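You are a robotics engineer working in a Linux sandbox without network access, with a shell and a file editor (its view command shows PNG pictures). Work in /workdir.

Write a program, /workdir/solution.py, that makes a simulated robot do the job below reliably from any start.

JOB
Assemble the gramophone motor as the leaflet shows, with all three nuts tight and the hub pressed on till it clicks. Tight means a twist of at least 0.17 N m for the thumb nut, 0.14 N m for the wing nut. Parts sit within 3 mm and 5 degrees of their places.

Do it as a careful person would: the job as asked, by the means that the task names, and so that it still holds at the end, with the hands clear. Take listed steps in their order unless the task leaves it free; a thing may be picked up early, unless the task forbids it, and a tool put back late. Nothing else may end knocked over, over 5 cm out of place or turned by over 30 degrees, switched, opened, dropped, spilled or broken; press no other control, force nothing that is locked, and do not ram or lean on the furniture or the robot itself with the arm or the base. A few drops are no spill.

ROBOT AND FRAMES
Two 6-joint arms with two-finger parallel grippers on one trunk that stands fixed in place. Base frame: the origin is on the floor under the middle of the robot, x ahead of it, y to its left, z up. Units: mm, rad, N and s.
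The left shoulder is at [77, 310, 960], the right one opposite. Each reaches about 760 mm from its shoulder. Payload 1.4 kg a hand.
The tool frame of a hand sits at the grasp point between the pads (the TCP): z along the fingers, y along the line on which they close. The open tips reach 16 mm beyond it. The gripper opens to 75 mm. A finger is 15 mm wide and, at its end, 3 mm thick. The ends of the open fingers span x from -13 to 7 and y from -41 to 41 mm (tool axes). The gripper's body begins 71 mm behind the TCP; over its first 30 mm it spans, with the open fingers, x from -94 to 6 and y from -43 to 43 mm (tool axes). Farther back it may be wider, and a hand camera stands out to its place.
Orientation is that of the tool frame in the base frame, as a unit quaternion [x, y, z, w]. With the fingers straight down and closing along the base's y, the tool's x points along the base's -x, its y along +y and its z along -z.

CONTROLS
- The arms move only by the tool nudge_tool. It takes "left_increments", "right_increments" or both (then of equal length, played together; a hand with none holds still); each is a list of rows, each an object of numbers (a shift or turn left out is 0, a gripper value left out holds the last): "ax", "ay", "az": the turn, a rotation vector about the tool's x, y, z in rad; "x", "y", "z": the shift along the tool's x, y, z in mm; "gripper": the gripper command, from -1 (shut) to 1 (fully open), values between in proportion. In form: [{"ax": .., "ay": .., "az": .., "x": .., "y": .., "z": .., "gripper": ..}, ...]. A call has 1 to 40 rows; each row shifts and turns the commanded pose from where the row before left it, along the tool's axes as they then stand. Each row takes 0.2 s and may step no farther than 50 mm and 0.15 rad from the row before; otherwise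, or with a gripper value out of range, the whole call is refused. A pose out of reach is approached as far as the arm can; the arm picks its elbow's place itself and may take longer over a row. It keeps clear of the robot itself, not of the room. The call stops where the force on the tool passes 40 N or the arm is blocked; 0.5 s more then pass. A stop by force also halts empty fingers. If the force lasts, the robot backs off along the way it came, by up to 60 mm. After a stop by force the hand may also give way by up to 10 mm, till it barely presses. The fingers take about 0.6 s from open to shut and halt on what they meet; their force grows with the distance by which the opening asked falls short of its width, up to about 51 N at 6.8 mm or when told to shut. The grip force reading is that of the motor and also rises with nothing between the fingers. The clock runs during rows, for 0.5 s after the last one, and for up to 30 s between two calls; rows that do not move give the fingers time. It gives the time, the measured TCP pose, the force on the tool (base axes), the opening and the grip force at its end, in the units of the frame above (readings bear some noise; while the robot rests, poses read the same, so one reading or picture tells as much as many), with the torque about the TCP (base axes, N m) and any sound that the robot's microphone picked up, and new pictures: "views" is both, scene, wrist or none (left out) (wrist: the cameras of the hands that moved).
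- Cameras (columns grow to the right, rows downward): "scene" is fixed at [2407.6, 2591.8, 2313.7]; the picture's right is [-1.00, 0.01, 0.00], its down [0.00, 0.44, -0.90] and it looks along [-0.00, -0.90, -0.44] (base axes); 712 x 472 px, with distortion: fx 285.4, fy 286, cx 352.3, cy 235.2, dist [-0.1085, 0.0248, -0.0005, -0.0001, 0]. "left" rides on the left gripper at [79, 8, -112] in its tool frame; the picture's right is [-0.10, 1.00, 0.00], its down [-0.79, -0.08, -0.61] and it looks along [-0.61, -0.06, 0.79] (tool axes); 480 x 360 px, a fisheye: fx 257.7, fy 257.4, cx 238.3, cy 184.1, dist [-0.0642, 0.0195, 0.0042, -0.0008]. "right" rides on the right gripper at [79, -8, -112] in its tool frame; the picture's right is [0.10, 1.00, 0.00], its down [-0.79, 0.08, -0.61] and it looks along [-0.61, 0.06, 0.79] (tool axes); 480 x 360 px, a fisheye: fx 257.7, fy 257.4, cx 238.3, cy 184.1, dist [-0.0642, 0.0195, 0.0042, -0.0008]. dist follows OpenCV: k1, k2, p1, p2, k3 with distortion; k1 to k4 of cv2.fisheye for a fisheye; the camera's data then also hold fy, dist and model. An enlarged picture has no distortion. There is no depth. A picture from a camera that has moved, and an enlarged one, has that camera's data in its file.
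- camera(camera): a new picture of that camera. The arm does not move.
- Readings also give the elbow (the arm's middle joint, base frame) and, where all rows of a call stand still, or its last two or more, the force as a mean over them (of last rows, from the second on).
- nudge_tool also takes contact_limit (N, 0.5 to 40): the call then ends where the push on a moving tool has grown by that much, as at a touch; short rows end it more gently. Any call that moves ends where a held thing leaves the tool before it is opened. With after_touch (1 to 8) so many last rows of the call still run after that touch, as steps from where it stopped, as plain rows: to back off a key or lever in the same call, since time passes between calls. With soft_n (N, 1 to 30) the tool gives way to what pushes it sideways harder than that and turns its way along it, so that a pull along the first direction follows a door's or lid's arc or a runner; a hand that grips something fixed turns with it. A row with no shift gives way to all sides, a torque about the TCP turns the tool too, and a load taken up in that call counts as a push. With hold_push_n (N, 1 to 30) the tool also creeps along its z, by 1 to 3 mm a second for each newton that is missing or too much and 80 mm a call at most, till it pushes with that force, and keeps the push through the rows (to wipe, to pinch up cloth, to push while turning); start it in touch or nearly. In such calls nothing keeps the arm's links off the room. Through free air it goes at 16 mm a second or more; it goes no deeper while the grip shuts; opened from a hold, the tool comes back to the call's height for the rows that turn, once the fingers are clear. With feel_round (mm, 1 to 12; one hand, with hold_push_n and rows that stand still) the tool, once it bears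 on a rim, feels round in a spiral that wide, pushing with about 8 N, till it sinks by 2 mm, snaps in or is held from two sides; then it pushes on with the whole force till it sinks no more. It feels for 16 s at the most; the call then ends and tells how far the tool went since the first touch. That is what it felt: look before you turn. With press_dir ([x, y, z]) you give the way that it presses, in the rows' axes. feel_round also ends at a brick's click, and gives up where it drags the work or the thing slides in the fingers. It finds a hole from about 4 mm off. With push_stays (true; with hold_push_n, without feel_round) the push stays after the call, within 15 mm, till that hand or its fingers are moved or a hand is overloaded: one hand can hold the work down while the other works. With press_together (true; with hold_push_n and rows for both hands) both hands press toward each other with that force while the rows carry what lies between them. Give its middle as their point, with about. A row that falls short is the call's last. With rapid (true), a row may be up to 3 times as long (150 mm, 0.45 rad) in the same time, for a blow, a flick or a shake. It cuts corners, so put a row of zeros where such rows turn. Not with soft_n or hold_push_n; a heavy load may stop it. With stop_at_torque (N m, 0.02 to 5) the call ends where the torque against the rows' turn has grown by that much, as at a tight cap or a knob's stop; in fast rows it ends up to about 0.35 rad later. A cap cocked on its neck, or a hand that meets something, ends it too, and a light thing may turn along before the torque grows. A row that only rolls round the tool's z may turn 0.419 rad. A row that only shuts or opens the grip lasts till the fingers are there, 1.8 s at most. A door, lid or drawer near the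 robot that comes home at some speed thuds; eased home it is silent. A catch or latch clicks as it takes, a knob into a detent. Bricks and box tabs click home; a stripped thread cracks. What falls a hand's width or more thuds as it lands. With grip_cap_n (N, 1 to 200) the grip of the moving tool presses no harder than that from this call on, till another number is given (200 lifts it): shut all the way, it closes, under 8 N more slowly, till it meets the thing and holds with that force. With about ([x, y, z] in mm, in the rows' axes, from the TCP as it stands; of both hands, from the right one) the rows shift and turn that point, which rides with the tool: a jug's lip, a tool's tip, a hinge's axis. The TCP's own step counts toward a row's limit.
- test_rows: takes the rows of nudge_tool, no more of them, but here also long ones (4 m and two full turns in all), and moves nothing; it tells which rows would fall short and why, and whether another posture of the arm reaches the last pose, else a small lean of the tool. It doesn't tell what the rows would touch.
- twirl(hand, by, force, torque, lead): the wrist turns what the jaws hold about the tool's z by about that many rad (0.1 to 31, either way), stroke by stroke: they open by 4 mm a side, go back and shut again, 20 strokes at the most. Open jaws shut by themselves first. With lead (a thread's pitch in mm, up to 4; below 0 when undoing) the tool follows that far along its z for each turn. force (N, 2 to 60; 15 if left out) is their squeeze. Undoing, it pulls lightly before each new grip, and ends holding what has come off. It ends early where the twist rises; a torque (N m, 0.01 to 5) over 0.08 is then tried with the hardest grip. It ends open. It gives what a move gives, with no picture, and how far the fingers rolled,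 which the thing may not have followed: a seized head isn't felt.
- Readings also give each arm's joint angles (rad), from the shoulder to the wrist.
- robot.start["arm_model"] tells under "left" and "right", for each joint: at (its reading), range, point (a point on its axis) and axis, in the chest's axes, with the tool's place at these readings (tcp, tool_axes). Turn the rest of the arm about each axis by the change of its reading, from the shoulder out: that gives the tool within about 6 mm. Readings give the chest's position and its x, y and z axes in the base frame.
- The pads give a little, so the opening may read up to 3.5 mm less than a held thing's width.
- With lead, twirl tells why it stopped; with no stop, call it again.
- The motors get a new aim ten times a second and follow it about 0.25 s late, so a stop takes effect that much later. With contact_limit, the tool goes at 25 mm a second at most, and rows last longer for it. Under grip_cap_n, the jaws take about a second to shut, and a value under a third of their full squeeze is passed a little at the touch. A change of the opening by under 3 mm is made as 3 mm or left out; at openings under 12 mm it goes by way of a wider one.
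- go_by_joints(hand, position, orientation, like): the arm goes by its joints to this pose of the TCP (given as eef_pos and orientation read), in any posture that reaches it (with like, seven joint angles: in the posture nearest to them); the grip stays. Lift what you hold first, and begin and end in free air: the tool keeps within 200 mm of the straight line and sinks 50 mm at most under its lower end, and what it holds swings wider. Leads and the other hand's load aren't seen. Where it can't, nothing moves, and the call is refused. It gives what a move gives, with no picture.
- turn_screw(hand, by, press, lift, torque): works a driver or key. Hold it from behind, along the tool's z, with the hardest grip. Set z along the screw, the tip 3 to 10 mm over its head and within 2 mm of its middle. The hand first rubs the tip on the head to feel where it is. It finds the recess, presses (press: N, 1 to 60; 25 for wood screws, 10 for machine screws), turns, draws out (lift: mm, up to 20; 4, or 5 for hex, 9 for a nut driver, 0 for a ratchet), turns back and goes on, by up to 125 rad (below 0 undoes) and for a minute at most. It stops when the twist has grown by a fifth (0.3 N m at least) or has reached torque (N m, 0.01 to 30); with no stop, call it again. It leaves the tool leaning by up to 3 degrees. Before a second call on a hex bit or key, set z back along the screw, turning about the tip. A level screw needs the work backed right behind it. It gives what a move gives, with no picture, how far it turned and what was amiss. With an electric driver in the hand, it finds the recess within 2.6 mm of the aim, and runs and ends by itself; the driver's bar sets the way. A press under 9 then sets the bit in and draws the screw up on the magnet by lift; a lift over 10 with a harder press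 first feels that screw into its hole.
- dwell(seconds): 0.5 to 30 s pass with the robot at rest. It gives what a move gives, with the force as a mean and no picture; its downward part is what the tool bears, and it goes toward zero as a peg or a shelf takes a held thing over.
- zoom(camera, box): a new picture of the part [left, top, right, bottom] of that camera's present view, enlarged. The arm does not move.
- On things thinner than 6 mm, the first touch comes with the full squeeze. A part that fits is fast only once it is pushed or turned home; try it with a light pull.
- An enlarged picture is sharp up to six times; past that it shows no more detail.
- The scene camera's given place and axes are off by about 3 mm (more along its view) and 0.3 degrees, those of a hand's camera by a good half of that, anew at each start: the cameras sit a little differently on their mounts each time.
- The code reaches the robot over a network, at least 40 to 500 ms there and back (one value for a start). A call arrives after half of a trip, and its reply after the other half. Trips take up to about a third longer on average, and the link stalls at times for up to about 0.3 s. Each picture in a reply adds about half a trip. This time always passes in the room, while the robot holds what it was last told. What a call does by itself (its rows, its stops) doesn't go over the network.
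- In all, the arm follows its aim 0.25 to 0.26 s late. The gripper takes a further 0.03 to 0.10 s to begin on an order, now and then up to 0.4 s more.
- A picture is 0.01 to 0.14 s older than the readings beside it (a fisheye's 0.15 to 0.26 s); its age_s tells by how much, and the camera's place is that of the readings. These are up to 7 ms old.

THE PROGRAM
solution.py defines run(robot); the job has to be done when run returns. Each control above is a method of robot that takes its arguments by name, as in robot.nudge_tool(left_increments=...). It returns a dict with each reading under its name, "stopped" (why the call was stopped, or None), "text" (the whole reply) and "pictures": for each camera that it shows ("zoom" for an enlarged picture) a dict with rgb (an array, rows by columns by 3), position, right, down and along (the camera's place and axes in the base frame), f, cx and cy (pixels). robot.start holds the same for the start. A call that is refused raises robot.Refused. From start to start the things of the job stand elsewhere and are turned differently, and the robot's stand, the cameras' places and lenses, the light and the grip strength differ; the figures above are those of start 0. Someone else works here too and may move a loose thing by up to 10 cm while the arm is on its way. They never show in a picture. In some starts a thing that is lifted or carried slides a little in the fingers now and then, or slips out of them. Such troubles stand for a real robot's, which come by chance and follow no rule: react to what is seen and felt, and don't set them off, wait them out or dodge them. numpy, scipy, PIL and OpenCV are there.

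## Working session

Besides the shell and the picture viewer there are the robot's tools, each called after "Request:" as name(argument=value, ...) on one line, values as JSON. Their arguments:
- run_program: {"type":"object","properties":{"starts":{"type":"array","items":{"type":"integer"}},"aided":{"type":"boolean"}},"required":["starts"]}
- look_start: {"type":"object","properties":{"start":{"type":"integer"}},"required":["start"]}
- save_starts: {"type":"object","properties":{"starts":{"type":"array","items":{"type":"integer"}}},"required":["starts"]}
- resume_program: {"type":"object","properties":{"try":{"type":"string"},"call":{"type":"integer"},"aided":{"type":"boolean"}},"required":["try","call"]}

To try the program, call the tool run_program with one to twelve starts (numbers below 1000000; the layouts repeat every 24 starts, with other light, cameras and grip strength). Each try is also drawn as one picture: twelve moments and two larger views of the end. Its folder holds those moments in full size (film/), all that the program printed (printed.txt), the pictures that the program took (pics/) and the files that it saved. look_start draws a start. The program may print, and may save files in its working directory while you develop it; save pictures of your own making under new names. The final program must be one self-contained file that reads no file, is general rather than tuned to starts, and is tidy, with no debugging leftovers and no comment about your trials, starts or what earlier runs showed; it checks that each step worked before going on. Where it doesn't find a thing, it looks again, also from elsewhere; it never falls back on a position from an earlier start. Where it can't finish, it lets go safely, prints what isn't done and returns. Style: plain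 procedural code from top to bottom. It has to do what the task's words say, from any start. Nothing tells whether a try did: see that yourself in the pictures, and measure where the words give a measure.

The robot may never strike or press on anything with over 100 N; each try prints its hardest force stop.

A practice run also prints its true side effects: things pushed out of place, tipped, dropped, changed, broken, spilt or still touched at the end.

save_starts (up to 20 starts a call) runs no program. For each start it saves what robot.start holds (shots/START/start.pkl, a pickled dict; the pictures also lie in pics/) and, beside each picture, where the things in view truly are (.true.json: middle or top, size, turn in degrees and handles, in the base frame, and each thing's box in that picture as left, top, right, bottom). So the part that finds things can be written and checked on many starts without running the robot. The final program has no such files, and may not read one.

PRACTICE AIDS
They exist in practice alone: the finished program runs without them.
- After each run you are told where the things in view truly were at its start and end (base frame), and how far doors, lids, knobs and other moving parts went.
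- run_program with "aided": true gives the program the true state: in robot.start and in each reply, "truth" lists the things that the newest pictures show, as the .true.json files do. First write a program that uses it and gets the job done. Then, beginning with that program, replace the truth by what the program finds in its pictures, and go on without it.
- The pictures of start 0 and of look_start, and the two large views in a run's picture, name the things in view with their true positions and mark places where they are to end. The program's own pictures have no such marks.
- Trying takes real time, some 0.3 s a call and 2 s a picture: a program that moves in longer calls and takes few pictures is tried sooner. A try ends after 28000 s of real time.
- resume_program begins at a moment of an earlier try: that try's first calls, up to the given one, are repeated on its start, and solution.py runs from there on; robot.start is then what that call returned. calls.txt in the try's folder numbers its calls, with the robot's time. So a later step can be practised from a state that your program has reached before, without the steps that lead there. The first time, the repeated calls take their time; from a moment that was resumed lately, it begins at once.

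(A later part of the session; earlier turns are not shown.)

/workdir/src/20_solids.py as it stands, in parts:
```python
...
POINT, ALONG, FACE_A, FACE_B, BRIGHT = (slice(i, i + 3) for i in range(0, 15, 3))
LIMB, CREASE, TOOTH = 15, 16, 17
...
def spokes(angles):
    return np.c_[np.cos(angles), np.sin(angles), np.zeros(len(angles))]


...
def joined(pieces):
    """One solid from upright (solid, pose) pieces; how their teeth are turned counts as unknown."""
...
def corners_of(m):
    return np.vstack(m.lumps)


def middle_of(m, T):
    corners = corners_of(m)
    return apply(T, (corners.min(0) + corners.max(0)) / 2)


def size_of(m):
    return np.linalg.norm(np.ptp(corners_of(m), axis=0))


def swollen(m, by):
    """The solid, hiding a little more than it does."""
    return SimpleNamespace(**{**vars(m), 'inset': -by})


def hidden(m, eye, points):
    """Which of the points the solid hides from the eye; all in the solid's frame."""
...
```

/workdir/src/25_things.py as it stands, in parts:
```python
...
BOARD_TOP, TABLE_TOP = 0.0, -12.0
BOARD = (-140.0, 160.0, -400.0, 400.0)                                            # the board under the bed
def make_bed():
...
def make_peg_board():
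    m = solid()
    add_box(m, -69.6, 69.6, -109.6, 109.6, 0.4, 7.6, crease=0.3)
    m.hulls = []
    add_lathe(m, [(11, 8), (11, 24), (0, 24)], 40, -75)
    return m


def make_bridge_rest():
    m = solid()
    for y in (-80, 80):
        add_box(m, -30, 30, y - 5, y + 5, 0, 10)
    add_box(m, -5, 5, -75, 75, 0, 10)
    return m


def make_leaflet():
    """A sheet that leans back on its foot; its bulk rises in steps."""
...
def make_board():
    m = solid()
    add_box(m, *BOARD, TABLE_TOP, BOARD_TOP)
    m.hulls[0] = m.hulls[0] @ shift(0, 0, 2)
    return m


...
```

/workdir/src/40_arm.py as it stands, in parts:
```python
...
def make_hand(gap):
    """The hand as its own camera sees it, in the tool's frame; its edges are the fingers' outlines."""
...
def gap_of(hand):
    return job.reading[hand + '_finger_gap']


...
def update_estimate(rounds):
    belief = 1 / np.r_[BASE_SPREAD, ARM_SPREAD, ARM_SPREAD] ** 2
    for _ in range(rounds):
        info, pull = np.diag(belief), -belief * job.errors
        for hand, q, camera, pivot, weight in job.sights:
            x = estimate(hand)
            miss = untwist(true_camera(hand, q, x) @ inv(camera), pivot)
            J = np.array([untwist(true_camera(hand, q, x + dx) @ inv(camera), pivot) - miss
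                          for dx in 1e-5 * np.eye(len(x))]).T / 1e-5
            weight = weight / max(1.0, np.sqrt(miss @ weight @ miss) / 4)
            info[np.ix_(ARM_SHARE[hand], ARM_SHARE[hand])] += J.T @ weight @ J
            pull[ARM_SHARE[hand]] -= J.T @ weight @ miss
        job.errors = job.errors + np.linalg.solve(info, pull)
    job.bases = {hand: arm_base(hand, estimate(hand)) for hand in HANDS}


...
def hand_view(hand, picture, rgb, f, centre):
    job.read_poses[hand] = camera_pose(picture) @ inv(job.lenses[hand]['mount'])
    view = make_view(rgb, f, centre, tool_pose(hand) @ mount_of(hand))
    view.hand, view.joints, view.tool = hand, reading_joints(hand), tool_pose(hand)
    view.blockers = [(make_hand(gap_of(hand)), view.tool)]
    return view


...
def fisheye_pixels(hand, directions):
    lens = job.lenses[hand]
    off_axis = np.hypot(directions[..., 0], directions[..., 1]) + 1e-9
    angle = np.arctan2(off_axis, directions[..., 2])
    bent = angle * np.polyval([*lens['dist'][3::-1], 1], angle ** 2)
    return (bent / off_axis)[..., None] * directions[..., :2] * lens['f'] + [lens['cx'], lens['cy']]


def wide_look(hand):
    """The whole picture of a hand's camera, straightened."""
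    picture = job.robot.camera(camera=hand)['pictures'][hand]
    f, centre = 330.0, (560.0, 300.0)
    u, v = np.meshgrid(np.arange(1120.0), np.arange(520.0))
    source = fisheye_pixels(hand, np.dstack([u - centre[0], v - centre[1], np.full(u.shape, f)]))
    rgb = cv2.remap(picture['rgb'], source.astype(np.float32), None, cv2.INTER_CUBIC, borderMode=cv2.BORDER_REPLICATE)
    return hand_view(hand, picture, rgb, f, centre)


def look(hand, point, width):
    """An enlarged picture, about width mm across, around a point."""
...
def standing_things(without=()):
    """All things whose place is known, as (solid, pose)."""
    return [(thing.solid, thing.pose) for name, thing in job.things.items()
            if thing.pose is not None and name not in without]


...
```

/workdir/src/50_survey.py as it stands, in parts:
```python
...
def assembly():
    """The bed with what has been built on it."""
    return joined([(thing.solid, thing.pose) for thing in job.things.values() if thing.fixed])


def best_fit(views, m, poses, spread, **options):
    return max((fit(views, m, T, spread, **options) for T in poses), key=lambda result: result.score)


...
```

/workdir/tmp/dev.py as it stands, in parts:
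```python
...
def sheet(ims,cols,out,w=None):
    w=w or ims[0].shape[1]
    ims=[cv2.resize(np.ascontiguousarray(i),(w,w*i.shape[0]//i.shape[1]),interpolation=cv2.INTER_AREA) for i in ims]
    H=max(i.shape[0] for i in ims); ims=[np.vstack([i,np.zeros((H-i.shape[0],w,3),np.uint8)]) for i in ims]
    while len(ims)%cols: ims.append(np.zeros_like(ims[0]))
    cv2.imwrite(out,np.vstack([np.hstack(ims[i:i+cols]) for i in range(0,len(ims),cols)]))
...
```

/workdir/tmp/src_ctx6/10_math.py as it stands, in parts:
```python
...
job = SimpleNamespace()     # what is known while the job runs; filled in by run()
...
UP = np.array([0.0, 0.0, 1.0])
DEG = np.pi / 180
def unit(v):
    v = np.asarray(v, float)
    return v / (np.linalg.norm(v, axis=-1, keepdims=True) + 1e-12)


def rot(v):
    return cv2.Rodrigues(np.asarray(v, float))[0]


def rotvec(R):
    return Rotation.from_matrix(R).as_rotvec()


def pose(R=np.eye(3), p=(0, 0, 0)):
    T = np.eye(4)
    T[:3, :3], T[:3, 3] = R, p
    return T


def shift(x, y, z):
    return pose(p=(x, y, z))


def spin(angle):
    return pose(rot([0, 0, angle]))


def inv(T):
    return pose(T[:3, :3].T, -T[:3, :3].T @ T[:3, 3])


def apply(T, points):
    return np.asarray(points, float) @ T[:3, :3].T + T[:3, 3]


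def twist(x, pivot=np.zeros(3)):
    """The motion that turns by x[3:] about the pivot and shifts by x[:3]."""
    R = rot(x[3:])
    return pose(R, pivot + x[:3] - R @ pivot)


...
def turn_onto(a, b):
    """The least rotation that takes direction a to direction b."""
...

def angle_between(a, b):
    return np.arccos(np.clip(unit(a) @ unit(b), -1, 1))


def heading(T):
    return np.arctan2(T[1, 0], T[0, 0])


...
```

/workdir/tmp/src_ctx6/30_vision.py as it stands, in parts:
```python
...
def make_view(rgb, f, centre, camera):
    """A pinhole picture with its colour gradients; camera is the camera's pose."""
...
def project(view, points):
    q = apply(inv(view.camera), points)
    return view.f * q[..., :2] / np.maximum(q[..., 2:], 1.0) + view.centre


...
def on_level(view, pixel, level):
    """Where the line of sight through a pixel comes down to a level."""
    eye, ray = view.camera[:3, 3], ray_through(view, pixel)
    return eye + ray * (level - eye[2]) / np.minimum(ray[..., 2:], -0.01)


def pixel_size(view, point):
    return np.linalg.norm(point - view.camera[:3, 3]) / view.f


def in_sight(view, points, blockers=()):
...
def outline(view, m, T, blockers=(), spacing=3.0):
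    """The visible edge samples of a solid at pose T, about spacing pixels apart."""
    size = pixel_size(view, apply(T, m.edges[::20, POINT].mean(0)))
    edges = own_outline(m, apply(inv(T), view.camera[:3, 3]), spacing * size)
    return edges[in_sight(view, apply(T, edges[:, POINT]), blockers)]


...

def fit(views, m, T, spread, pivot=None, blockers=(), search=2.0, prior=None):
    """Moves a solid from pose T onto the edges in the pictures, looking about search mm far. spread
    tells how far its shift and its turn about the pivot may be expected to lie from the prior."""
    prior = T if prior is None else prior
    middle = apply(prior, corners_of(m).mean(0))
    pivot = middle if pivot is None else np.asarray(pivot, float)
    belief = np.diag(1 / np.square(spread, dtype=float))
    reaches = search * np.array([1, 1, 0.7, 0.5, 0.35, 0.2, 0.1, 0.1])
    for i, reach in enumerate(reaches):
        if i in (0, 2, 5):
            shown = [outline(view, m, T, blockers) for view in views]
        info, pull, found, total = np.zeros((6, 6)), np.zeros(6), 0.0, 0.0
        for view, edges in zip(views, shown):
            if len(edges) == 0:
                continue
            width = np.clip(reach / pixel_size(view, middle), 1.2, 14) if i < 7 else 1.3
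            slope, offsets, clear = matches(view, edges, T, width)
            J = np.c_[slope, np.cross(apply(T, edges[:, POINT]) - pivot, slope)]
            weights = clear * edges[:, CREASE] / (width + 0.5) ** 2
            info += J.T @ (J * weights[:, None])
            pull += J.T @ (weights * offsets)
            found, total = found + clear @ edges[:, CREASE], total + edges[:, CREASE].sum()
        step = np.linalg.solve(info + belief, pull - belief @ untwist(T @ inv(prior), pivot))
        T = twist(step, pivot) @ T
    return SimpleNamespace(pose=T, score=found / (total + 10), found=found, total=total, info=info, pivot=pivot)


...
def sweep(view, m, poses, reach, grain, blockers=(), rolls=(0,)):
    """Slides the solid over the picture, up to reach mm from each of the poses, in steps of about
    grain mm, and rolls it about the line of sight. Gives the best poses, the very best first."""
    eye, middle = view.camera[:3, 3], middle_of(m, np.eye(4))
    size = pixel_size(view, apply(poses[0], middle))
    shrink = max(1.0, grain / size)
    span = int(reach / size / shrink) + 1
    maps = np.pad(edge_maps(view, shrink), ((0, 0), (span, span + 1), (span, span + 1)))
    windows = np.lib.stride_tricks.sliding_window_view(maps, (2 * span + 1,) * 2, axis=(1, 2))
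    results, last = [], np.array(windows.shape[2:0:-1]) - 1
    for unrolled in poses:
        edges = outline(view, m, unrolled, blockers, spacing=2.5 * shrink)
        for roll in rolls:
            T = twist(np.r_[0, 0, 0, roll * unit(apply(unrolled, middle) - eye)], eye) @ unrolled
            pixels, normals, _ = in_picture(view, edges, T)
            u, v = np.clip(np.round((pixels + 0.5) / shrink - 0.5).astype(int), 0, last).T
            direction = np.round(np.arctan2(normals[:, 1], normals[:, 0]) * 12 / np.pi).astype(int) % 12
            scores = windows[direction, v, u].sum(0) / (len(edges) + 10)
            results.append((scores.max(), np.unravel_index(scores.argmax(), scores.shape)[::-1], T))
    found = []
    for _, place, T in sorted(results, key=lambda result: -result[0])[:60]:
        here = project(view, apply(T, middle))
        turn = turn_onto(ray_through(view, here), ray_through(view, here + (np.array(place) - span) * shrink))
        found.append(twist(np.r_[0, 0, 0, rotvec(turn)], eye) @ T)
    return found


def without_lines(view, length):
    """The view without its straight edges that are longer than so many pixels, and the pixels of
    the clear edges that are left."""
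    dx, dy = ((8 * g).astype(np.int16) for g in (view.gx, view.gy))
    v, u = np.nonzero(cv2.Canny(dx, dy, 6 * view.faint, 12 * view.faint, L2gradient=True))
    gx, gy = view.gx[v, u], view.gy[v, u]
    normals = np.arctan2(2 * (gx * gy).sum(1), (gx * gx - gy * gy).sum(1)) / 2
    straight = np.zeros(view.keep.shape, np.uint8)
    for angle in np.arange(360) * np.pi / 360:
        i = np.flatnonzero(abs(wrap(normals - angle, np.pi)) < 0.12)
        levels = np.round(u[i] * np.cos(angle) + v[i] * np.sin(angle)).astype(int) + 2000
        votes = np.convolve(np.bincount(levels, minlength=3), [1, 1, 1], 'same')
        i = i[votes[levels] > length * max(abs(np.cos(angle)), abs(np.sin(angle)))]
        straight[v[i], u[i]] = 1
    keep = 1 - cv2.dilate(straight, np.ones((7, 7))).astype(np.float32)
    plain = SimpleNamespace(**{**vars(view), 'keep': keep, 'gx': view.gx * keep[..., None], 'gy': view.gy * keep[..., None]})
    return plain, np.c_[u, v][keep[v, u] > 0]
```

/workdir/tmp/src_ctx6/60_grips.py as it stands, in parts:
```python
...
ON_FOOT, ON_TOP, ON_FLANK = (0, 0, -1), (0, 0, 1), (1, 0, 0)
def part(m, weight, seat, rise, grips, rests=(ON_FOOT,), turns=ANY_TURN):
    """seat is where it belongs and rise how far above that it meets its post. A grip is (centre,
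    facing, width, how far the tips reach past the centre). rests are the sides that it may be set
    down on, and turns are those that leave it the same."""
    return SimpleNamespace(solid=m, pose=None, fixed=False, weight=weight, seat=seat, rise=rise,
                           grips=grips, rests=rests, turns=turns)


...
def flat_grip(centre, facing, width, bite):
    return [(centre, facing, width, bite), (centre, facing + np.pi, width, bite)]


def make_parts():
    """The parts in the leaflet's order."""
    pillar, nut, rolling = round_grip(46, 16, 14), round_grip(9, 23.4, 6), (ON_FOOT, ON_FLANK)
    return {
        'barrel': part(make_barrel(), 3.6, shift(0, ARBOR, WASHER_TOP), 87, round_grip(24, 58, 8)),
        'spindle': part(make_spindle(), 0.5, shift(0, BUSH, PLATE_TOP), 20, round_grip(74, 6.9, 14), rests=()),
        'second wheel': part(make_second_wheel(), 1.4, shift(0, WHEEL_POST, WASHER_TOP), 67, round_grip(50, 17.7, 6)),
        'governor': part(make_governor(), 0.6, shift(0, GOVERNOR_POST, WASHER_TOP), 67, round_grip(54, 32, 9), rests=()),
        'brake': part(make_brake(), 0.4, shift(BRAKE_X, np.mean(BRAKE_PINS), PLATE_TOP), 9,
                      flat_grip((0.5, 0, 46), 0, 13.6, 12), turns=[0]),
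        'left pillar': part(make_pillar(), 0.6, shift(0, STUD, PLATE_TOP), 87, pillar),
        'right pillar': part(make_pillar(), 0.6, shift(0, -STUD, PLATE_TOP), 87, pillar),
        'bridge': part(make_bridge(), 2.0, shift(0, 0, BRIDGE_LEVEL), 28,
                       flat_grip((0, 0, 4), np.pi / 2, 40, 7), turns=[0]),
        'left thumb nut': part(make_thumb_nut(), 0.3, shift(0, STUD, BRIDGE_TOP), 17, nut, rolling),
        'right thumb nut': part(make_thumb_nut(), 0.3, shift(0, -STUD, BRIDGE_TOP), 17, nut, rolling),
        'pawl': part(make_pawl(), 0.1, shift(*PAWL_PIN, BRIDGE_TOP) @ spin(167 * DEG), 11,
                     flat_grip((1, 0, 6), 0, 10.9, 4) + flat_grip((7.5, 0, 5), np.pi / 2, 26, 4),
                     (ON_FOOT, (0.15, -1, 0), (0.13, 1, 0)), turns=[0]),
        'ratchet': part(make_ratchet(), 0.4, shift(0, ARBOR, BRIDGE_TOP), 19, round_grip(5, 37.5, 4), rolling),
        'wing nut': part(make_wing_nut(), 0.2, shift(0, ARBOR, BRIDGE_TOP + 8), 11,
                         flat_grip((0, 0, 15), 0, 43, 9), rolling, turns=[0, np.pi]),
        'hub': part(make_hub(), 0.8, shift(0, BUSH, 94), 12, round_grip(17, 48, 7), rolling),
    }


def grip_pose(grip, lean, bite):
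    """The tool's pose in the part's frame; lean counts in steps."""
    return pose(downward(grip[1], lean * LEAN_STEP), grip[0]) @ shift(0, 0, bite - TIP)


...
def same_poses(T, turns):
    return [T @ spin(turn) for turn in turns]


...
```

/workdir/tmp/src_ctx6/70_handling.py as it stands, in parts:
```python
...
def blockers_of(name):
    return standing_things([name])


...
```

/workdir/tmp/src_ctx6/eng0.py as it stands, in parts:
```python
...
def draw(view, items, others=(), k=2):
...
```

```bash
cd /workdir; python3 - <<'EOF'
p='src/10_math.py'; s=open(p).read()
s=s.replace('''def angle_between(a, b):''','''def turned(T, R, pivot):
    return pose(R, pivot - R @ pivot) @ T


def angle_between(a, b):''')
open(p,'w').write(s)
p='src/30_vision.py'; s=open(p).read()
s=s.replace('''def fit(views, m, T, spread, pivot=None, blockers=(), search=2.0, prior=None):
    """Moves a solid from pose T onto the edges in the pictures, looking about search mm far. spread
    tells how far its shift and its turn about the pivot may be expected to lie from the prior."""''','''def fit(views, m, T, spread, pivot=None, blockers=(), search=2.0, prior=None, axes=np.eye(3)):
    """Moves a solid from pose T onto the edges in the pictures, looking about search mm far. spread tells
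    how far its shift along the axes and its turn about them, at the pivot, may lie from the prior."""''')
s=s.replace("    belief = np.diag(1 / np.square(spread, dtype=float))\n","    scaled = np.kron(np.eye(2), axes) / spread\n    belief = scaled @ scaled.T\n")
s=s.replace('''        edges = outline(view, m, unrolled, blockers, spacing=2.5 * shrink)
''','''        edges = outline(view, m, unrolled, blockers, spacing=2.5 * shrink)
        edges = edges[(edges[:, TOOTH] == 0) | (edges[:, TOOTH] > 3 * grain)]
''')
s=s.replace("T = twist(np.r_[0, 0, 0, roll * unit(apply(unrolled, middle) - eye)], eye) @ unrolled","T = turned(unrolled, rot(roll * unit(apply(unrolled, middle) - eye)), eye)")
s=s.replace("found.append(twist(np.r_[0, 0, 0, rotvec(turn)], eye) @ T)","found.append(turned(T, turn, eye))")
s=s.replace("    keep = 1 - cv2.dilate(straight, np.ones((7, 7))).astype(np.float32)\n","    keep = view.keep * (1 - cv2.dilate(straight, np.ones((7, 7))))\n")
open(p,'w').write(s)
p='src/40_arm.py'; s=open(p).read()
s=s.replace('''    return hand_view(hand, picture, rgb, f, centre)


def look(''','''    view = hand_view(hand, picture, rgb, f, centre)
    from_middle = source - (239.5, 179.5)
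    view.keep *= (abs(from_middle) < (238, 178)).all(2) & (np.linalg.norm(from_middle, axis=2) < 262)
    return view


def look(''')
s=s.replace('''    view.blockers = [(make_hand(gap_of(hand)), view.tool)]
''','''    view.blockers = [(make_hand(gap_of(hand)), view.tool)]
''')
s=s.replace("weight = weight / max(1.0, np.sqrt(miss @ weight @ miss) / 4)","weight = weight / (1 + (miss @ weight @ miss) / 16) ** min(len(job.sights) / 6, 1)")
open(p,'w').write(s)
EOF
cat > src/55_finding.py <<'EOF'

# ---------------------------------------------------------------- finding things

BENCH = (-182.0, 330.0, -480.0, 480.0)
LOOKOUTS = [('right', 65, -260), ('right', -110, -230), ('right', -110, -30), ('left', -110, 30),
            ('left', -110, 220), ('left', 10, 270), ('left', 170, 280), ('left', 140, 80)]


def floor_under(points, margin=0.0):
    """The level of the board, taken as wider by the margin, or of the table."""
    x, y = points[..., 0], points[..., 1]
    on_board = (x > BOARD[0] - margin) & (x < BOARD[1] + margin) & (y > BOARD[2] - margin) & (y < BOARD[3] + margin)
    return np.where(on_board, BOARD_TOP, TABLE_TOP)


def find_stand(name):
    """Finds the leaflet, the peg board or the bridge's rest, with the parts that are on it."""
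    stand = job.things[name]
    group = joined([(stand.solid, np.eye(4))] + [(job.things[part].solid, T) for part, T in stand.load.items()])
    x, y, level = stand.region
    guesses = [shift(x + dx, y + dy, level) @ spin(yaw) for dx in (-70, 0, 70) for dy in (-70, 0, 70)
               for yaw in np.arange(-15, 16, 3) * DEG]
    for turn, dx, dy in ((0, 0, 0), (0.5, -40, 0), (-0.5, 0, 60), (0, -60, -60)):
        look_over(stand.hand, stand.lookout[0] + dx, stand.lookout[1] + dy, turn)
        view = wide_look(stand.hand)
        spread, blockers = (20, 20, 3, 0.01, 0.01, 0.1), [(assembly(), np.eye(4))]
        found = [grounded_at(view, T, level) for T in sweep(view, group, guesses, 50, 2.5, blockers)[:6]]
        result = best_fit([view], group, found, spread, search=6, blockers=blockers)
        result = fit([view], group, grounded_at(view, result.pose, level), spread, search=3, blockers=blockers)
        if result.score > 0.4:
            stand.pose = grounded_at(view, result.pose, level)
            for part, T in stand.load.items():
                job.things[part].pose = stand.pose @ T
            return True
    return False


def grounded_at(view, T, level):
    """The upright pose on a level that looks most like T."""
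    return pose(p=on_level(view, project(view, T[:3, 3]), level)) @ spin(heading(T))


def odd_spots(view):
    """Places on the bench that show edges of more than one direction and are not a known thing's."""
    step = 2.0
    grid = np.stack(np.meshgrid(np.arange(*BENCH[:2], step), np.arange(*BENCH[2:], step), BOARD_TOP, indexing='ij'), -1)[:, :, 0]
    pixels = project(view, grid).astype(np.float32)
    free = (np.linalg.norm(grid - view.camera[:3, 3], axis=2) < 430) & (cv2.remap(view.keep, pixels, None, cv2.INTER_NEAREST) > 0)
    free[free] = in_sight(view, grid[free], [(swollen(m, 3), T) for m, T in standing_things(['board'])])
    free = cv2.erode(free.astype(np.uint8), np.ones((5, 5)))
    plan = cv2.remap(np.log(view.smooth + 30), pixels, None, cv2.INTER_LINEAR)
    gx, gy = (cv2.Sobel(plan, -1, dx, 1 - dx, scale=0.125) * free[..., None] for dx in (1, 0))
    xx, xy, yy = (cv2.GaussianBlur(product.sum(2), (0, 0), 4) for product in (gx * gx, gx * gy, gy * gy))
    odd = np.sqrt(np.maximum((xx + yy) / 2 - np.hypot((xx - yy) / 2, xy), 0))
    peaks = (odd == cv2.dilate(odd, np.ones((13, 13)))) & (odd > 0.07)
    return grid[peaks][np.argsort(-odd[peaks])]


def grounded(view, m, T, margin):
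    """The pose, moved along the line of sight till the solid meets the floor."""
    ray = unit(middle_of(m, T) - view.camera[:3, 3])
    steps = np.arange(-50, 50, 0.5)
    points = apply(T, np.vstack([corners_of(m), m.edges[::4, POINT]])) + steps[:, None, None] * ray
    free = (points[..., 2] - floor_under(points, margin)).min(1) > 0
    return pose(p=steps[max(0, np.argmin(np.r_[free, False]) - 1)] * ray) @ T


def turn_between(thing, A, B):
    """By how much two poses of a part differ in their turn, and the like of A that is nearest to B."""
    likes = same_poses(A, thing.turns)
    angles = [np.linalg.norm(rotvec(T[:3, :3] @ B[:3, :3].T)) for T in likes]
    like = likes[np.argmin(angles)]
    return (angle_between(A[:3, 2], B[:3, 2]) if is_round(thing) else min(angles)), like


def candidates(view, name, middle, reach):
    """Poses in which the part's outline suits the picture: on its foot, on its top, and any way."""
    thing, blockers = job.things[name], blockers_of(name)
    m, ray = thing.solid, unit(middle - view.camera[:3, 3])

    def swept(turns, **options):
        poses = [pose(R, middle - middle_of(m, pose(R))) for R in turns]
        return sweep(view, m, poses, reach, min(size_of(m) / 55, 2), blockers, **options)

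    headings = np.arange(4) * np.pi / 48 if is_round(thing) else np.arange(48) * np.pi / 24
    found = [swept([rot(angle * UP) @ turn_onto(side, -UP) for angle in headings])[0] for side in (ON_FOOT, ON_TOP)]
    levels = (np.arange(120) + 0.5) / 60 - 1
    sides = spokes(np.arange(120) * 2.4) * np.sqrt(1 - levels ** 2)[:, None] + np.outer(levels, UP)
    if is_round(thing):
        sides = spokes(np.arange(0.1, np.pi, 0.17))[:, [1, 2, 0]]
    for T in swept([turn_onto(side, -ray) for side in sides], rolls=np.arange(30) * np.pi / 15):
        if len(found) < 7 and not any(np.linalg.norm(middle_of(m, T) - middle_of(m, other)) < 6
                                      and turn_between(thing, T, other)[0] < 0.4 for other in found):
            found.append(T)
    return found


def rested(view, name, T):
    """Fits of a part near the pose T that bear on the floor. The merit counts how likely it lies so."""
    thing, blockers = job.things[name], blockers_of(name)
    m, middle, axis = thing.solid, middle_of(thing.solid, T), T[:3, 2]
    at_edge = floor_under(middle, size_of(m) / 3) != floor_under(middle, -size_of(m) / 3)
    ways = [(T, (0.15, 0.15, 0.2), -0.06 if at_edge else -0.2)]
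    if abs(axis[2]) > 0.85:
        ways.append((turned(T, turn_onto(axis, axis * UP), middle), (0.01, 0.01, 0.2), 0 if axis[2] > 0 else -0.04))
    elif abs(axis[2]) < 0.35:
        ways.append((turned(T, turn_onto(axis, axis * [1, 1, 0]), middle), (0.05, 0.01, 0.2), -0.03))
    results = []
    for start, turns, bonus in ways:
        low, high = (grounded(view, m, start, margin) for margin in (-4, 4))
        for lying in [low] if np.allclose(low, high, atol=2) else [low, high]:
            result = fit([view], m, lying, (6, 6, 1.5, *turns), search=1.5, blockers=blockers,
                         axes=rot(np.arctan2(axis[1], axis[0]) * UP))
            result.merit, result.name = result.score + bonus, name
            results.append(result)
    return results


def recognise(view, names, spot, reach):
    """The best fit of any of the named parts that lies on the floor within reach mm of the spot, or None.
    A fit counts for less where it leaves edges close around it unexplained."""
    eye, results = view.camera[:3, 3], []
    longest = max(job.things[name].longest for name in names)
    view, pixels = without_lines(view, max(42, longest + 12) / pixel_size(view, spot))
    marks = on_level(view, pixels, TABLE_TOP - 5)
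    marks = marks[in_sight(view, marks, [(swollen(m, 4), T) for m, T in standing_things(['board', *names])])]
    for name in names:
        m = job.things[name].solid
        middle = on_level(view, project(view, spot), floor_under(spot) + min(size_of(m) / 6, 15))
        for T in candidates(view, name, middle, reach):
            rough = fit([view], m, T, (10, 10, 6, 0.3, 0.3, 0.3), search=min(size_of(m) / 25, 4), blockers=blockers_of(name))
            for result in rested(view, name, rough.pose) if rough.score > 0.25 else []:
                back = inv(result.pose)
                inner, outer = (hidden(swollen(m, by), apply(back, eye), apply(back, marks)) for by in (3, 14))
                result.merit -= 0.6 * (outer & ~inner).sum() / (outer.sum() + 20)
                results.append(result)
    return max(results, key=lambda result: result.merit, default=None)
EOF
python3 - <<'EOF'
p='/workdir/src/60_grips.py'; s=open(p).read()
s=s.replace('''    return SimpleNamespace(solid=m, pose=None, fixed=False, weight=weight, seat=seat, rise=rise,
                           grips=grips, rests=rests, turns=turns)
''','''    longest = np.ptp(corners_of(m), axis=0)[2 if len(turns) > 1 else 1:].max()
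    return SimpleNamespace(solid=m, pose=None, fixed=False, weight=weight, seat=seat, rise=rise,
                           grips=grips, rests=rests, turns=turns, longest=longest)


def is_round(thing):
    return len(thing.turns) > 2
''').replace("flat_grip((0, 0, 15), 0, 43, 9)","flat_grip((0, 0, 14), 0, 41.8, 7)")
s=s.replace('''def grip_pose(grip, lean, bite):''','''def make_stands():
    """What else stands on the bench: in which region, which hand looks for it from where, and what is on it."""
    def stand(m, region, hand, lookout, load):
        return SimpleNamespace(solid=m, pose=None, fixed=False, region=region, hand=hand, lookout=lookout, load=load)

    pegs = {'spindle': (40, -75), 'second wheel': (40, 75), 'governor': (40, -5), 'brake': (-35, -65),
            'left pillar': (-40, 60), 'right pillar': (-40, 0)}
    return {'bridge rest': stand(make_bridge_rest(), (0, 270, BOARD_TOP), 'left', (10, 270), {'bridge': shift(0, 0, 10)}),
            'leaflet': stand(make_leaflet(), (220, 0, TABLE_TOP), 'left', (140, 80), {}),
            'peg board': stand(make_peg_board(), (50, -270, BOARD_TOP), 'right', (65, -260),
                               {name: shift(x, y, 8) for name, (x, y) in pegs.items()})}


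def grip_pose(grip, lean, bite):''')
open(p,'w').write(s)
EOF
cat > tmp/sv.py <<'EOF'
exec(open('/workdir/tmp/dev.py').read())
RUNS=('030_start17','030_start22','031_start4','031_start16')
def load(r):
    vars(job).update(pickle.load(open(glob.glob(f'/workdir/runs/{r}/state_*cal.pkl')[0],'rb')))
    job.things={'bed':SimpleNamespace(solid=make_bed(),pose=np.eye(4),fixed=True),'board':SimpleNamespace(solid=make_board(),pose=np.eye(4),fixed=False)}
    job.things.update(make_parts()); job.things.update(make_stands())
    L=pickle.load(open(f'/workdir/runs/{r}/log.pkl','rb'))['pics']
    job.Y0=next(a['centre'][1] for a in job.truth if a['name']=='motor bed')
    return L
def view_of(p):
    rgb=p['rgb']; keep=1
    if rgb is None:
        f,centre=p['f'],p['centre']; u,v=np.meshgrid(np.arange(1120.0),np.arange(520.0))
        source=fisheye_pixels(p['hand'],np.dstack([u-centre[0],v-centre[1],np.full(u.shape,f)]))
        rgb=cv2.remap(p['raw'],source.astype(np.float32),None,cv2.INTER_CUBIC,borderMode=cv2.BORDER_REPLICATE)
        fm=source-(239.5,179.5); keep=(abs(fm)<(238,178)).all(2)&(np.linalg.norm(fm,axis=2)<262)
    v=make_view(rgb,p['f'],p['centre'],p['camera']); v.hand,v.tool=p['hand'],p['tool']; v.blockers=[(make_hand(p['gap']),v.tool)]; v.keep*=keep
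    return v
LEAF={'030_start17':(205,-11,2.2),'030_start22':(205,-39,0),'031_start4':(208,-29,-2.6),'031_start16':(208,-1,0)}
def known(r):
    job.things['leaflet'].pose=shift(*LEAF[r][:2],-12)@spin(LEAF[r][2]*DEG)
    for n,T in (('peg board',shift(65,-260,0)),('bridge rest',shift(10,268,0))):
        job.things[n].pose=T
        for k,U in job.things[n].load.items(): job.things[k].pose=T@U
EOF
cat > tmp/s13.py <<'EOF'
exec(open('/workdir/tmp/sv.py').read())
for r in RUNS:
    L=load(r); W={p['spot']:p for p in L if p['tag']=='wide'}
    for n in make_stands():
        st=job.things[n]; v=view_of(W[st.lookout]); sc=[]
        look_over=lambda *a: None; wide_look=lambda h: v
        _f=fit
        def fit(*a,**k):
            x=_f(*a,**k); sc.append(round(x.score,2)); return x
        t=time.time(); ok=find_stand(n); fit=_f
        print(r,n,ok,st.pose[:3,3] if ok else '',round(heading(st.pose)/DEG,1) if ok else '',np.array(sc[:7]),round(time.time()-t,1))
    tr=[(a['name'],np.array(a['centre'])-[465,job.Y0,752]) for a in job.truth if any(k in a['name'] for k in ('barrel','ratchet','hub','nut','pawl'))]
    for k,p in W.items():
        v=view_of(p); out=[]
        for s in odd_spots(v):
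            d=[np.linalg.norm(project(v,s)-project(v,c))*pixel_size(v,c) for n,c in tr]; i=int(np.argmin(d))
            out.append(f'{tr[i][0][:6]}{d[i]:.0f}' if d[i]<45 else f'?({s[0]:.0f},{s[1]:.0f})')
        print('   ',k,' '.join(out))
EOF
python3 tmp/s13.py
```

```text
030_start17 bridge rest True [  7.79 268.75   0.  ] -0.1 [0.68 0.68 0.68 0.68 0.47 0.68 0.68] 0.3
030_start17 leaflet True [204.71  -7.81 -12.  ] 1.9 [0.4  0.74 0.8  0.32 0.48 0.8  0.8 ] 0.2
030_start17 peg board True [  63.35 -261.83    0.  ] -0.1 [0.66 0.66 0.66 0.66 0.66 0.66 0.66] 0.5
    (-110, 220) thumb 21 thumb 15 ?(-138,396)
    (10, 270) wing n26 spring11 spring35 spring22
    (170, 280) spring14 turnta17 spring37 turnta26 turnta37 spring27 spring45 ratche23 ?(158,394) ratche12
    (140, 80) spring12 turnta10 ratche38 ?(190,198) spring35 ?(94,230)
    (-110, 30) wing n5 turnta17 spring33 ?(98,200) ?(98,238) spring37
    (65, -260) ?(202,-222)
    (-110, -230) wing n6 pawl15 thumb 8 thumb 11 ?(-4,-150)
    (-110, -30) thumb 16 ?(2,-160) thumb 12 wing n13 pawl20 ?(98,-164) ?(132,-160)
030_start22 bridge rest True [  6.17 268.28   0.  ] 0.0 [0.7  0.7  0.7  0.49 0.7  0.33 0.7 ] 0.3
030_start22 leaflet True [206.7 -68.6 -12. ] 0.2 [0.18 0.17 0.49 0.56 0.17 0.17 0.61] 0.2
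030_start22 peg board True [  69.85 -269.12    0.  ] -1.1 [0.6  0.6  0.62 0.62 0.2  0.2  0.64] 0.5
    (-110, 220) thumb 9 wing n10 ?(-138,396)
    (10, 270) thumb 7 wing n25 spring36 ratche1
    (170, 280) spring14 turnta33 spring41 spring26 spring28 turnta29 ratche5
    (140, 80) spring12 turnta9 spring36 ratche29 ratche3 ?(196,166) turnta27 turnta22
    (-110, 30) thumb 4 wing n3 spring14 spring30 ?(88,158)
    (65, -260) thumb 14 ?(64,-122)
    (-110, -230) thumb 8 pawl17 thumb 2 ?(22,-192) ?(26,-254) ?(-6,-150)
    (-110, -30) thumb 12 ?(0,-160) thumb 6 wing n11 ?(142,-170) ?(94,-164)
031_start4 bridge rest True [ 12.55 273.17   0.  ] -0.1 [0.67 0.67 0.67 0.67 0.43 0.5  0.67] 0.3
031_start4 leaflet False   [0.24 0.18 0.3  0.25 0.32 0.32 0.32] 1.0
031_start4 peg board True [  63.37 -261.89    0.  ] -0.1 [0.65 0.66 0.66 0.66 0.66 0.14 0.66] 0.5
    (-110, 220) wing n7 ?(-134,396)
    (10, 270) pawl26 pawl18 ratche4 wing n6 spring27 spring13 spring26 ?(-182,48)
    (170, 280) ratche14 spring21 spring41 turnta24 turnta14 spring28 turnta44 ?(166,404) ?(214,188)
    (140, 80) ratche18 spring37 spring40 turnta20 spring29 spring41 ?(216,308) ?(226,172) ?(72,114) ?(238,144) ?(248,66) ?(260,150) ratche42
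    (-110, 30) ratche1 pawl6 pawl24 turnta4
    (65, -260) thumb 6 ?(226,-228) thumb 4
    (-110, -230) pawl8 pawl26 thumb 3
    (-110, -30) pawl8 thumb 11 thumb 17 ?(0,-158)
031_start16 bridge rest True [  8.75 268.76   0.  ] 0.1 [0.69 0.69 0.69 0.69 0.3  0.69 0.69] 0.3
031_start16 leaflet True [205.6   -7.76 -12.  ] 0.0 [0.77 0.77 0.57 0.55 0.39 0.31 0.72] 0.2
031_start16 peg board True [  63.81 -262.81    0.  ] -0.2 [0.57 0.62 0.56 0.62 0.61 0.14 0.62] 0.5
    (-110, 220) pawl18 ?(-140,396)
    (10, 270) pawl17 ratche3 turnta27 spring37 wing n26 spring24 spring38 turnta2
    (170, 280) spring15 ratche4 wing n3 turnta13 spring35 turnta28 turnta44 ?(196,208) spring28
    (140, 80) spring10 ratche6 turnta10 ?(134,-162) ?(196,206) ?(100,-168) spring33 spring41 spring36 ?(162,232)
    (-110, 30) ?(104,188) thumb 16 spring26 spring26 ?(120,150)
    (65, -260) ?(198,-216)
    (-110, -230) thumb 3 thumb 13 ?(-4,-372)
    (-110, -30) thumb 4 ?(4,-154) ?(94,-162) ?(136,-156)
```

```bash
cd /workdir; cat > tmp/s14.py <<'EOF'
exec(open('/workdir/tmp/sv.py').read())
ims=[]
for r in RUNS:
    L=load(r); W={p['spot']:p for p in L if p['tag']=='wide'}
    for k in ((170,280),(140,80),(10,270),(-110,30)):
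        n='leaflet'
        st=job.things[n]; v=view_of(W[k]); sc=[]; st.pose=None
        look_over=lambda *a: None; wide_look=lambda h: v
        _f=fit
        def fit(*a,**k):
            x=_f(*a,**k); sc.append(round(x.score,2)); return x
        t=time.time(); ok=find_stand(n); fit=_f
        print(r,k,ok,st.pose[:3,3] if ok else '',round(heading(st.pose)/DEG,1) if ok else '',np.array(sc[:7]),LEAF[r])
        if k in ((170,280),(140,80)): ims.append(draw(v,[(st.solid,st.pose if ok else shift(*LEAF[r][:2],-12)@spin(LEAF[r][2]*DEG))],1,f'{r} {k}'))
sheet(ims,2,'tmp/leaf.png',800)
EOF
python3 tmp/s14.py
```

```text
030_start17 (170, 280) True [205.79 -24.16 -12.  ] 2.6 [0.31 0.72 0.62 0.46 0.38 0.28 0.47] (205, -11, 2.2)
030_start17 (140, 80) True [204.71  -7.81 -12.  ] 1.9 [0.4  0.74 0.8  0.32 0.48 0.8  0.8 ] (205, -11, 2.2)
030_start17 (10, 270) False   [0.   0.   0.06 0.   0.   0.07 0.  ] (205, -11, 2.2)
030_start17 (-110, 30) True [214.1  -1.9 -12. ] 0.8 [0.29 0.2  0.18 0.32 0.32 0.52 0.52] (205, -11, 2.2)
030_start22 (170, 280) True [206.67 -38.93 -12.  ] 0.2 [0.54 0.66 0.37 0.68 0.14 0.68 0.68] (205, -39, 0)
030_start22 (140, 80) True [206.7 -68.6 -12. ] 0.2 [0.18 0.17 0.49 0.56 0.17 0.17 0.61] (205, -39, 0)
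030_start22 (10, 270) True [235.84 -83.25 -12.  ] 2.0 [0.52 0.51 0.52 0.47 0.   0.28 0.52] (205, -39, 0)
030_start22 (-110, 30) False   [0.08 0.06 0.08 0.12 0.24 0.28 0.28] (205, -39, 0)
031_start4 (170, 280) True [208.85 -30.31 -12.  ] -3.0 [0.47 0.47 0.64 0.6  0.49 0.65 0.64] (208, -29, -2.6)
031_start4 (140, 80) False   [0.24 0.18 0.3  0.25 0.32 0.32 0.32] (208, -29, -2.6)
031_start4 (10, 270) True [171.5   40.98 -12.  ] -1.2 [0.49 0.47 0.   0.47 0.49 0.   0.49] (208, -29, -2.6)
031_start4 (-110, 30) True [170.18  90.04 -12.  ] 0.7 [0.26 0.11 0.15 0.22 0.11 0.29 0.55] (208, -29, -2.6)
031_start16 (170, 280) True [206.87   0.41 -12.  ] 0.3 [0.36 0.33 0.65 0.42 0.14 0.24 0.65] (208, -1, 0)
031_start16 (140, 80) True [205.6   -7.76 -12.  ] 0.0 [0.77 0.77 0.57 0.55 0.39 0.31 0.72] (208, -1, 0)
031_start16 (10, 270) True [204.51  -2.72 -12.  ] -0.4 [0.72 0.71 0.36 0.54 0.34 0.53 0.71] (208, -1, 0)
031_start16 (-110, 30) True [209.91   8.36 -12.  ] -1.4 [0.47 0.57 0.46 0.47 0.57 0.57 0.57] (208, -1, 0)
```

View /workdir/tmp/leaf.png

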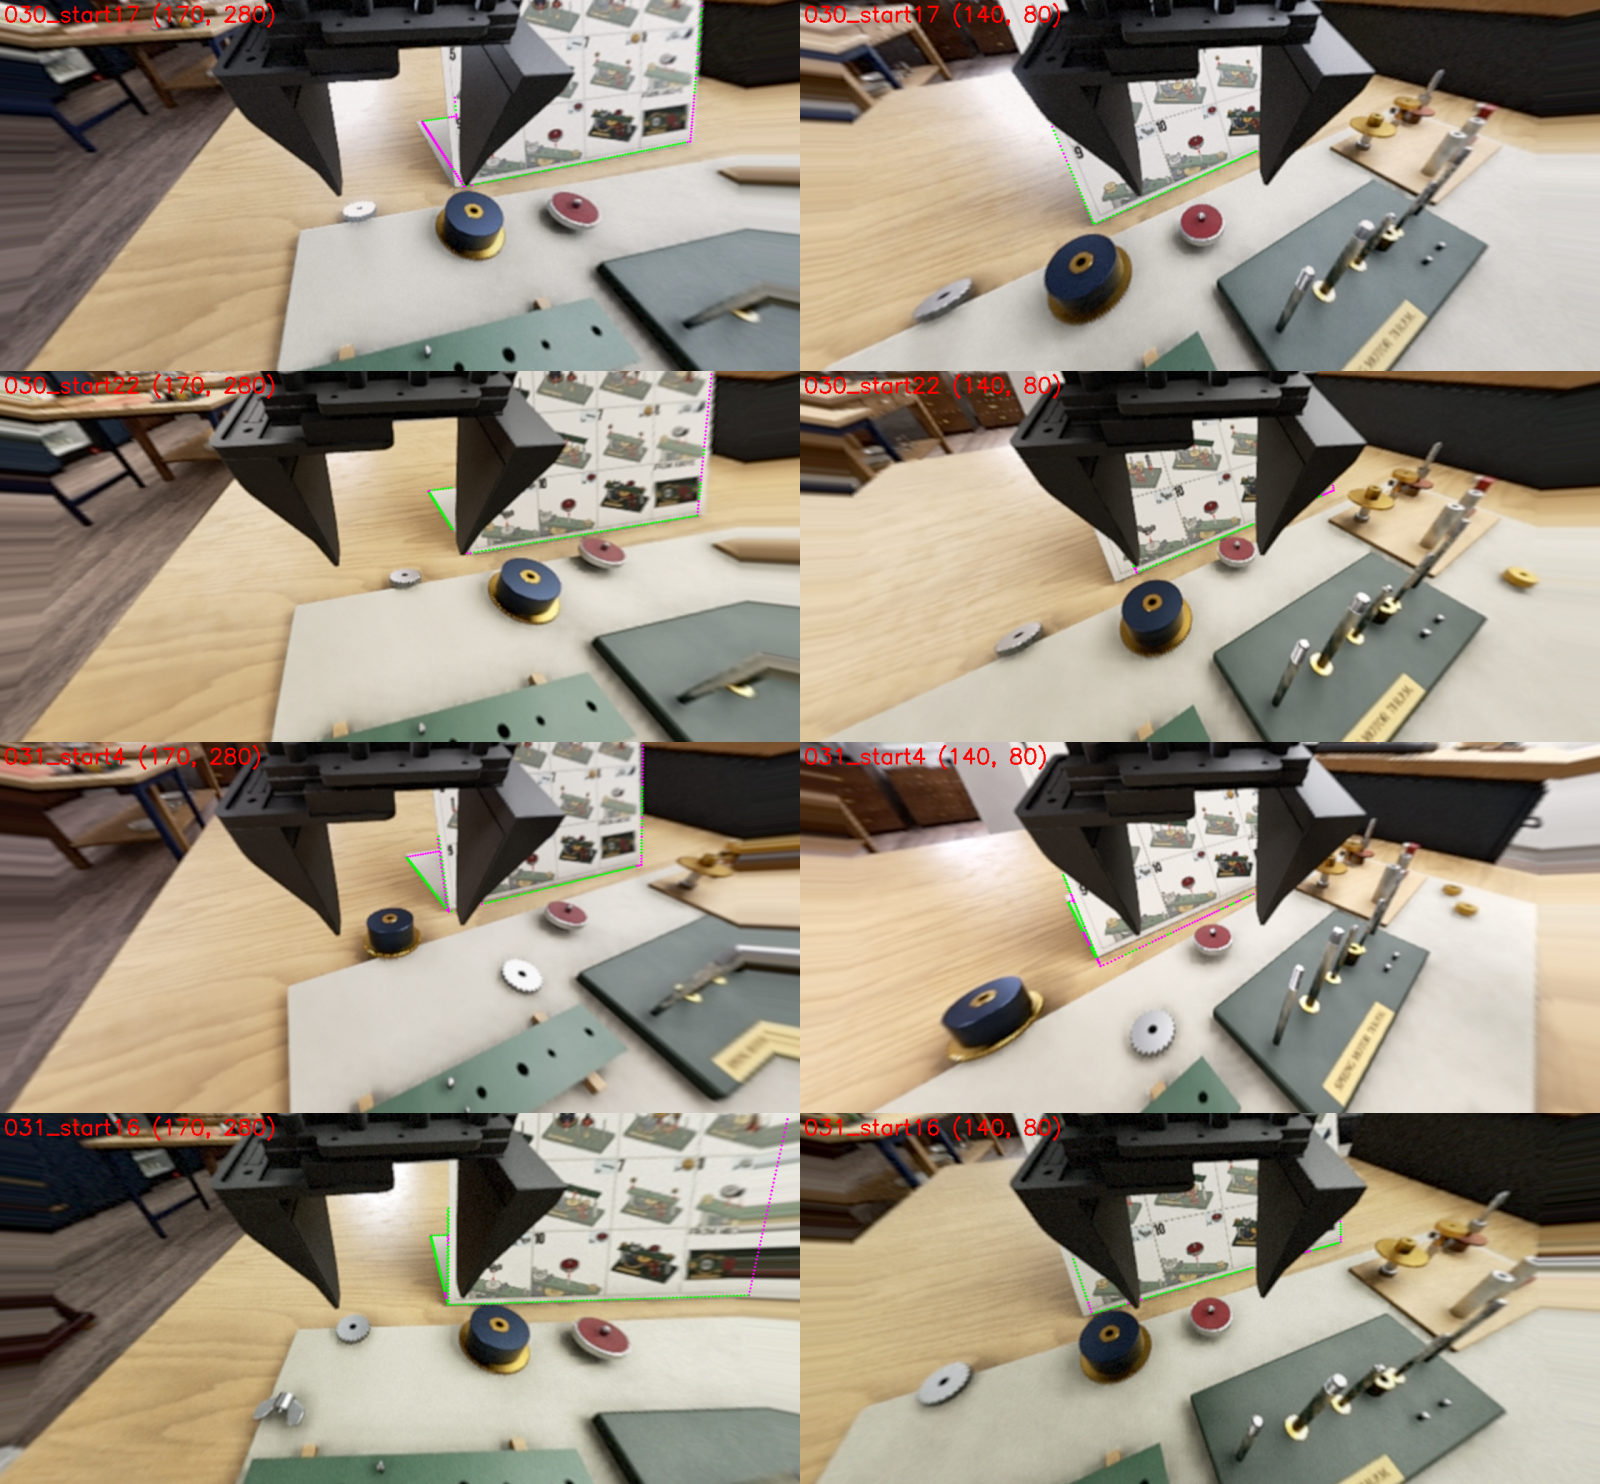

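```bash
cd /workdir; cat > tmp/s15.py <<'EOF'
exec(open('/workdir/tmp/sv.py').read())
KINDS=['barrel','hub','ratchet','left thumb nut','wing nut','pawl']
ims=[]; rng=np.random.default_rng(0)
for r in RUNS[int(sys.argv[1])::2]:
    L=load(r); known(r)
    for i,p in enumerate(L):
        if p['tag']!='part': continue
        v=view_of(p); spot=p['p']+np.r_[rng.uniform(-7,7,2),0]; spot=on_level(v,project(v,spot),0); t=time.time()
        R={n:recognise(v,[n],spot,30) for n in KINDS}; R={n:x for n,x in R.items() if x}
        if not R: print(r[9:],i,p['truth']['name'],'NONE'); continue
        n=max(R,key=lambda n:R[n].merit); f=R[n]; m=job.things[n].solid
        print(r[9:],i,p['truth']['name'][:7],'t',p['truth']['tilt'],'->',n[:7],'err',(middle_of(m,f.pose)-p['p']).round(0),'tilt',round(angle_between(f.pose[:3,2],UP)/DEG),f's{f.score:.2f} m{f.merit:.2f} |',' '.join(f"{k[-5:]}:{x.merit:.2f}" for k,x in R.items() if k!=n and x.merit>0.1),f'{time.time()-t:.1f}s',flush=True)
        ims.append(draw(v,[(m,f.pose)],1,f'{r[9:]}:{i} {n}'))
sheet(ims,6,f'tmp/id{sys.argv[1]}.png',266)
EOF
OMP_NUM_THREADS=1 python3 tmp/s15.py 0 > tmp/o0.txt 2>&1 & OMP_NUM_THREADS=1 python3 tmp/s15.py 1 > tmp/o1.txt 2>&1; wait; cat tmp/o0.txt tmp/o1.txt
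```

```text
17 2 spring  t 0 -> barrel err [-1.  1.  1.] tilt 1 s0.58 m0.57 |  8.6s
17 5 spring  t 0 -> barrel err [1. 0. 2.] tilt 1 s0.63 m0.62 |  8.5s
17 6 ratchet t 23 -> pawl err [-18.  -5.  13.] tilt 132 s0.30 m-0.26 |  8.3s
17 8 spring  t 0 -> barrel err [1. 1. 2.] tilt 1 s0.46 m0.44 |  8.3s
17 9 turntab t 0 -> hub err [ 2.  0. -1.] tilt 0 s0.63 m0.63 | arrel:0.11 9.0s
17 11 thumb n t 28 -> left th err [-1.  3.  1.] tilt 32 s0.47 m0.17 |  6.6s
17 12 wing nu t 90 -> wing nu err [-1.  1. -2.] tilt 90 s0.59 m0.41 | pawl:0.12 9.0s
17 16 pawl t 0 -> pawl err [-4.  1.  0.] tilt 0 s0.64 m0.64 | b nut:0.17 g nut:0.23 8.9s
17 18 pawl t 0 -> pawl err [-2. -3.  0.] tilt 0 s0.60 m0.55 | b nut:0.17 g nut:0.17 7.9s
17 19 thumb n t 28 -> left th err [-2. -2.  1.] tilt 30 s0.49 m0.29 |  8.9s
17 20 thumb n t 51 -> left th err [-4. -2.  3.] tilt 0 s0.32 m0.28 |  9.1s
17 21 wing nu t 90 -> wing nu err [-2. -1. -1.] tilt 89 s0.49 m0.45 |  9.2s
4 1 wing nu t 90 -> wing nu err [1. 3. 1.] tilt 90 s0.58 m0.46 |  9.0s
4 3 ratchet t 0 -> ratchet err [4. 5. 0.] tilt 0 s0.51 m0.37 | hub:0.18 9.3s
4 4 wing nu t 90 -> wing nu err [ 3.  5. -1.] tilt 89 s0.60 m0.38 |  8.6s
4 7 spring  t 12 -> barrel err [7. 8. 6.] tilt 11 s0.58 m0.50 |  11.5s
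4 8 ratchet t 0 -> ratchet err [7. 7. 1.] tilt 0 s0.44 m0.33 |  11.0s
4 10 ratchet t 0 -> ratchet err [13.  6.  3.] tilt 0 s0.38 m0.16 | hub:0.15 9.2s
4 11 turntab t 0 -> hub err [15.  5.  3.] tilt 1 s0.72 m0.64 |  9.7s
4 13 pawl t 0 -> pawl err [-3.  1. -1.] tilt 0 s0.84 m0.79 | tchet:0.14 b nut:0.25 8.3s
4 15 thumb n t 0 -> left th err [-1. -2. -1.] tilt 0 s0.59 m0.53 | hub:0.11 7.8s
4 16 thumb n t 0 -> left th err [-1. -2. -3.] tilt 180 s0.52 m0.45 |  7.6s
4 19 thumb n t 0 -> left th err [-4. -1. -2.] tilt 1 s0.62 m0.54 |  8.1s
4 21 pawl t 0 -> pawl err [-4.  1.  0.] tilt 1 s0.78 m0.77 | b nut:0.23 g nut:0.19 7.9s
22 1 wing nu t 99 -> wing nu err [-4.  1. -0.] tilt 98 s0.57 m0.46 |  8.9s
22 5 spring  t 0 -> barrel err [0. 0. 1.] tilt 0 s0.56 m0.55 |  7.9s
22 6 ratchet t 24 -> ratchet err [1. 1. 1.] tilt 24 s0.45 m0.35 |  8.6s
22 8 spring  t 0 -> barrel err [0. 1. 2.] tilt 0 s0.58 m0.57 | pawl:0.12 9.1s
22 9 turntab t 0 -> hub err [1. 0. 1.] tilt 1 s0.73 m0.63 | arrel:0.11 9.5s
22 11 thumb n t 0 -> left th err [-2.  1. -3.] tilt 1 s0.59 m0.54 |  8.8s
22 12 wing nu t 99 -> wing nu err [-3.  2. -2.] tilt 96 s0.53 m0.46 | pawl:0.16 8.4s
22 14 thumb n t 0 -> left th err [ 5. -6. -1.] tilt 0 s0.56 m0.54 |  7.7s
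22 17 pawl t 90 -> pawl err [-5.  1.  2.] tilt 91 s0.72 m0.65 | arrel:0.16 hub:0.20 tchet:0.19 b nut:0.40 g nut:0.19 9.7s
22 18 thumb n t 0 -> left th err [-4.  0.  1.] tilt 0 s0.71 m0.71 |  8.3s
22 20 thumb n t 0 -> left th err [-4. -2.  1.] tilt 0 s0.51 m0.51 | g nut:0.16 10.2s
16 1 pawl t 0 -> pawl err [-3.  1. -0.] tilt 1 s0.74 m0.74 | b nut:0.16 g nut:0.18 8.4s
16 3 pawl t 0 -> pawl err [-2. -0. -0.] tilt 0 s0.67 m0.67 | b nut:0.22 8.4s
16 6 spring  t 0 -> barrel err [2. 1. 1.] tilt 0 s0.54 m0.54 |  9.7s
16 7 ratchet t 0 -> ratchet err [2. 2. 1.] tilt 0 s0.45 m0.37 |  9.0s
16 8 wing nu t 90 -> wing nu err [1. 3. 1.] tilt 90 s0.43 m0.39 |  9.2s
16 10 spring  t 0 -> barrel err [1. 1. 3.] tilt 1 s0.52 m0.51 | pawl:0.15 10.0s
16 11 turntab t 0 -> hub err [ 2. -0. -0.] tilt 1 s0.67 m0.67 | arrel:0.11 11.0s
16 16 thumb n t 0 -> left th err [-3. -0. -1.] tilt 0 s0.50 m0.50 |  7.7s
16 17 thumb n t 0 -> left th err [-3. -1. -0.] tilt 0 s0.59 m0.56 | hub:0.22 8.4s
16 19 thumb n t 0 -> left th err [-2. -2.  0.] tilt 0 s0.41 m0.37 |  7.6s
```

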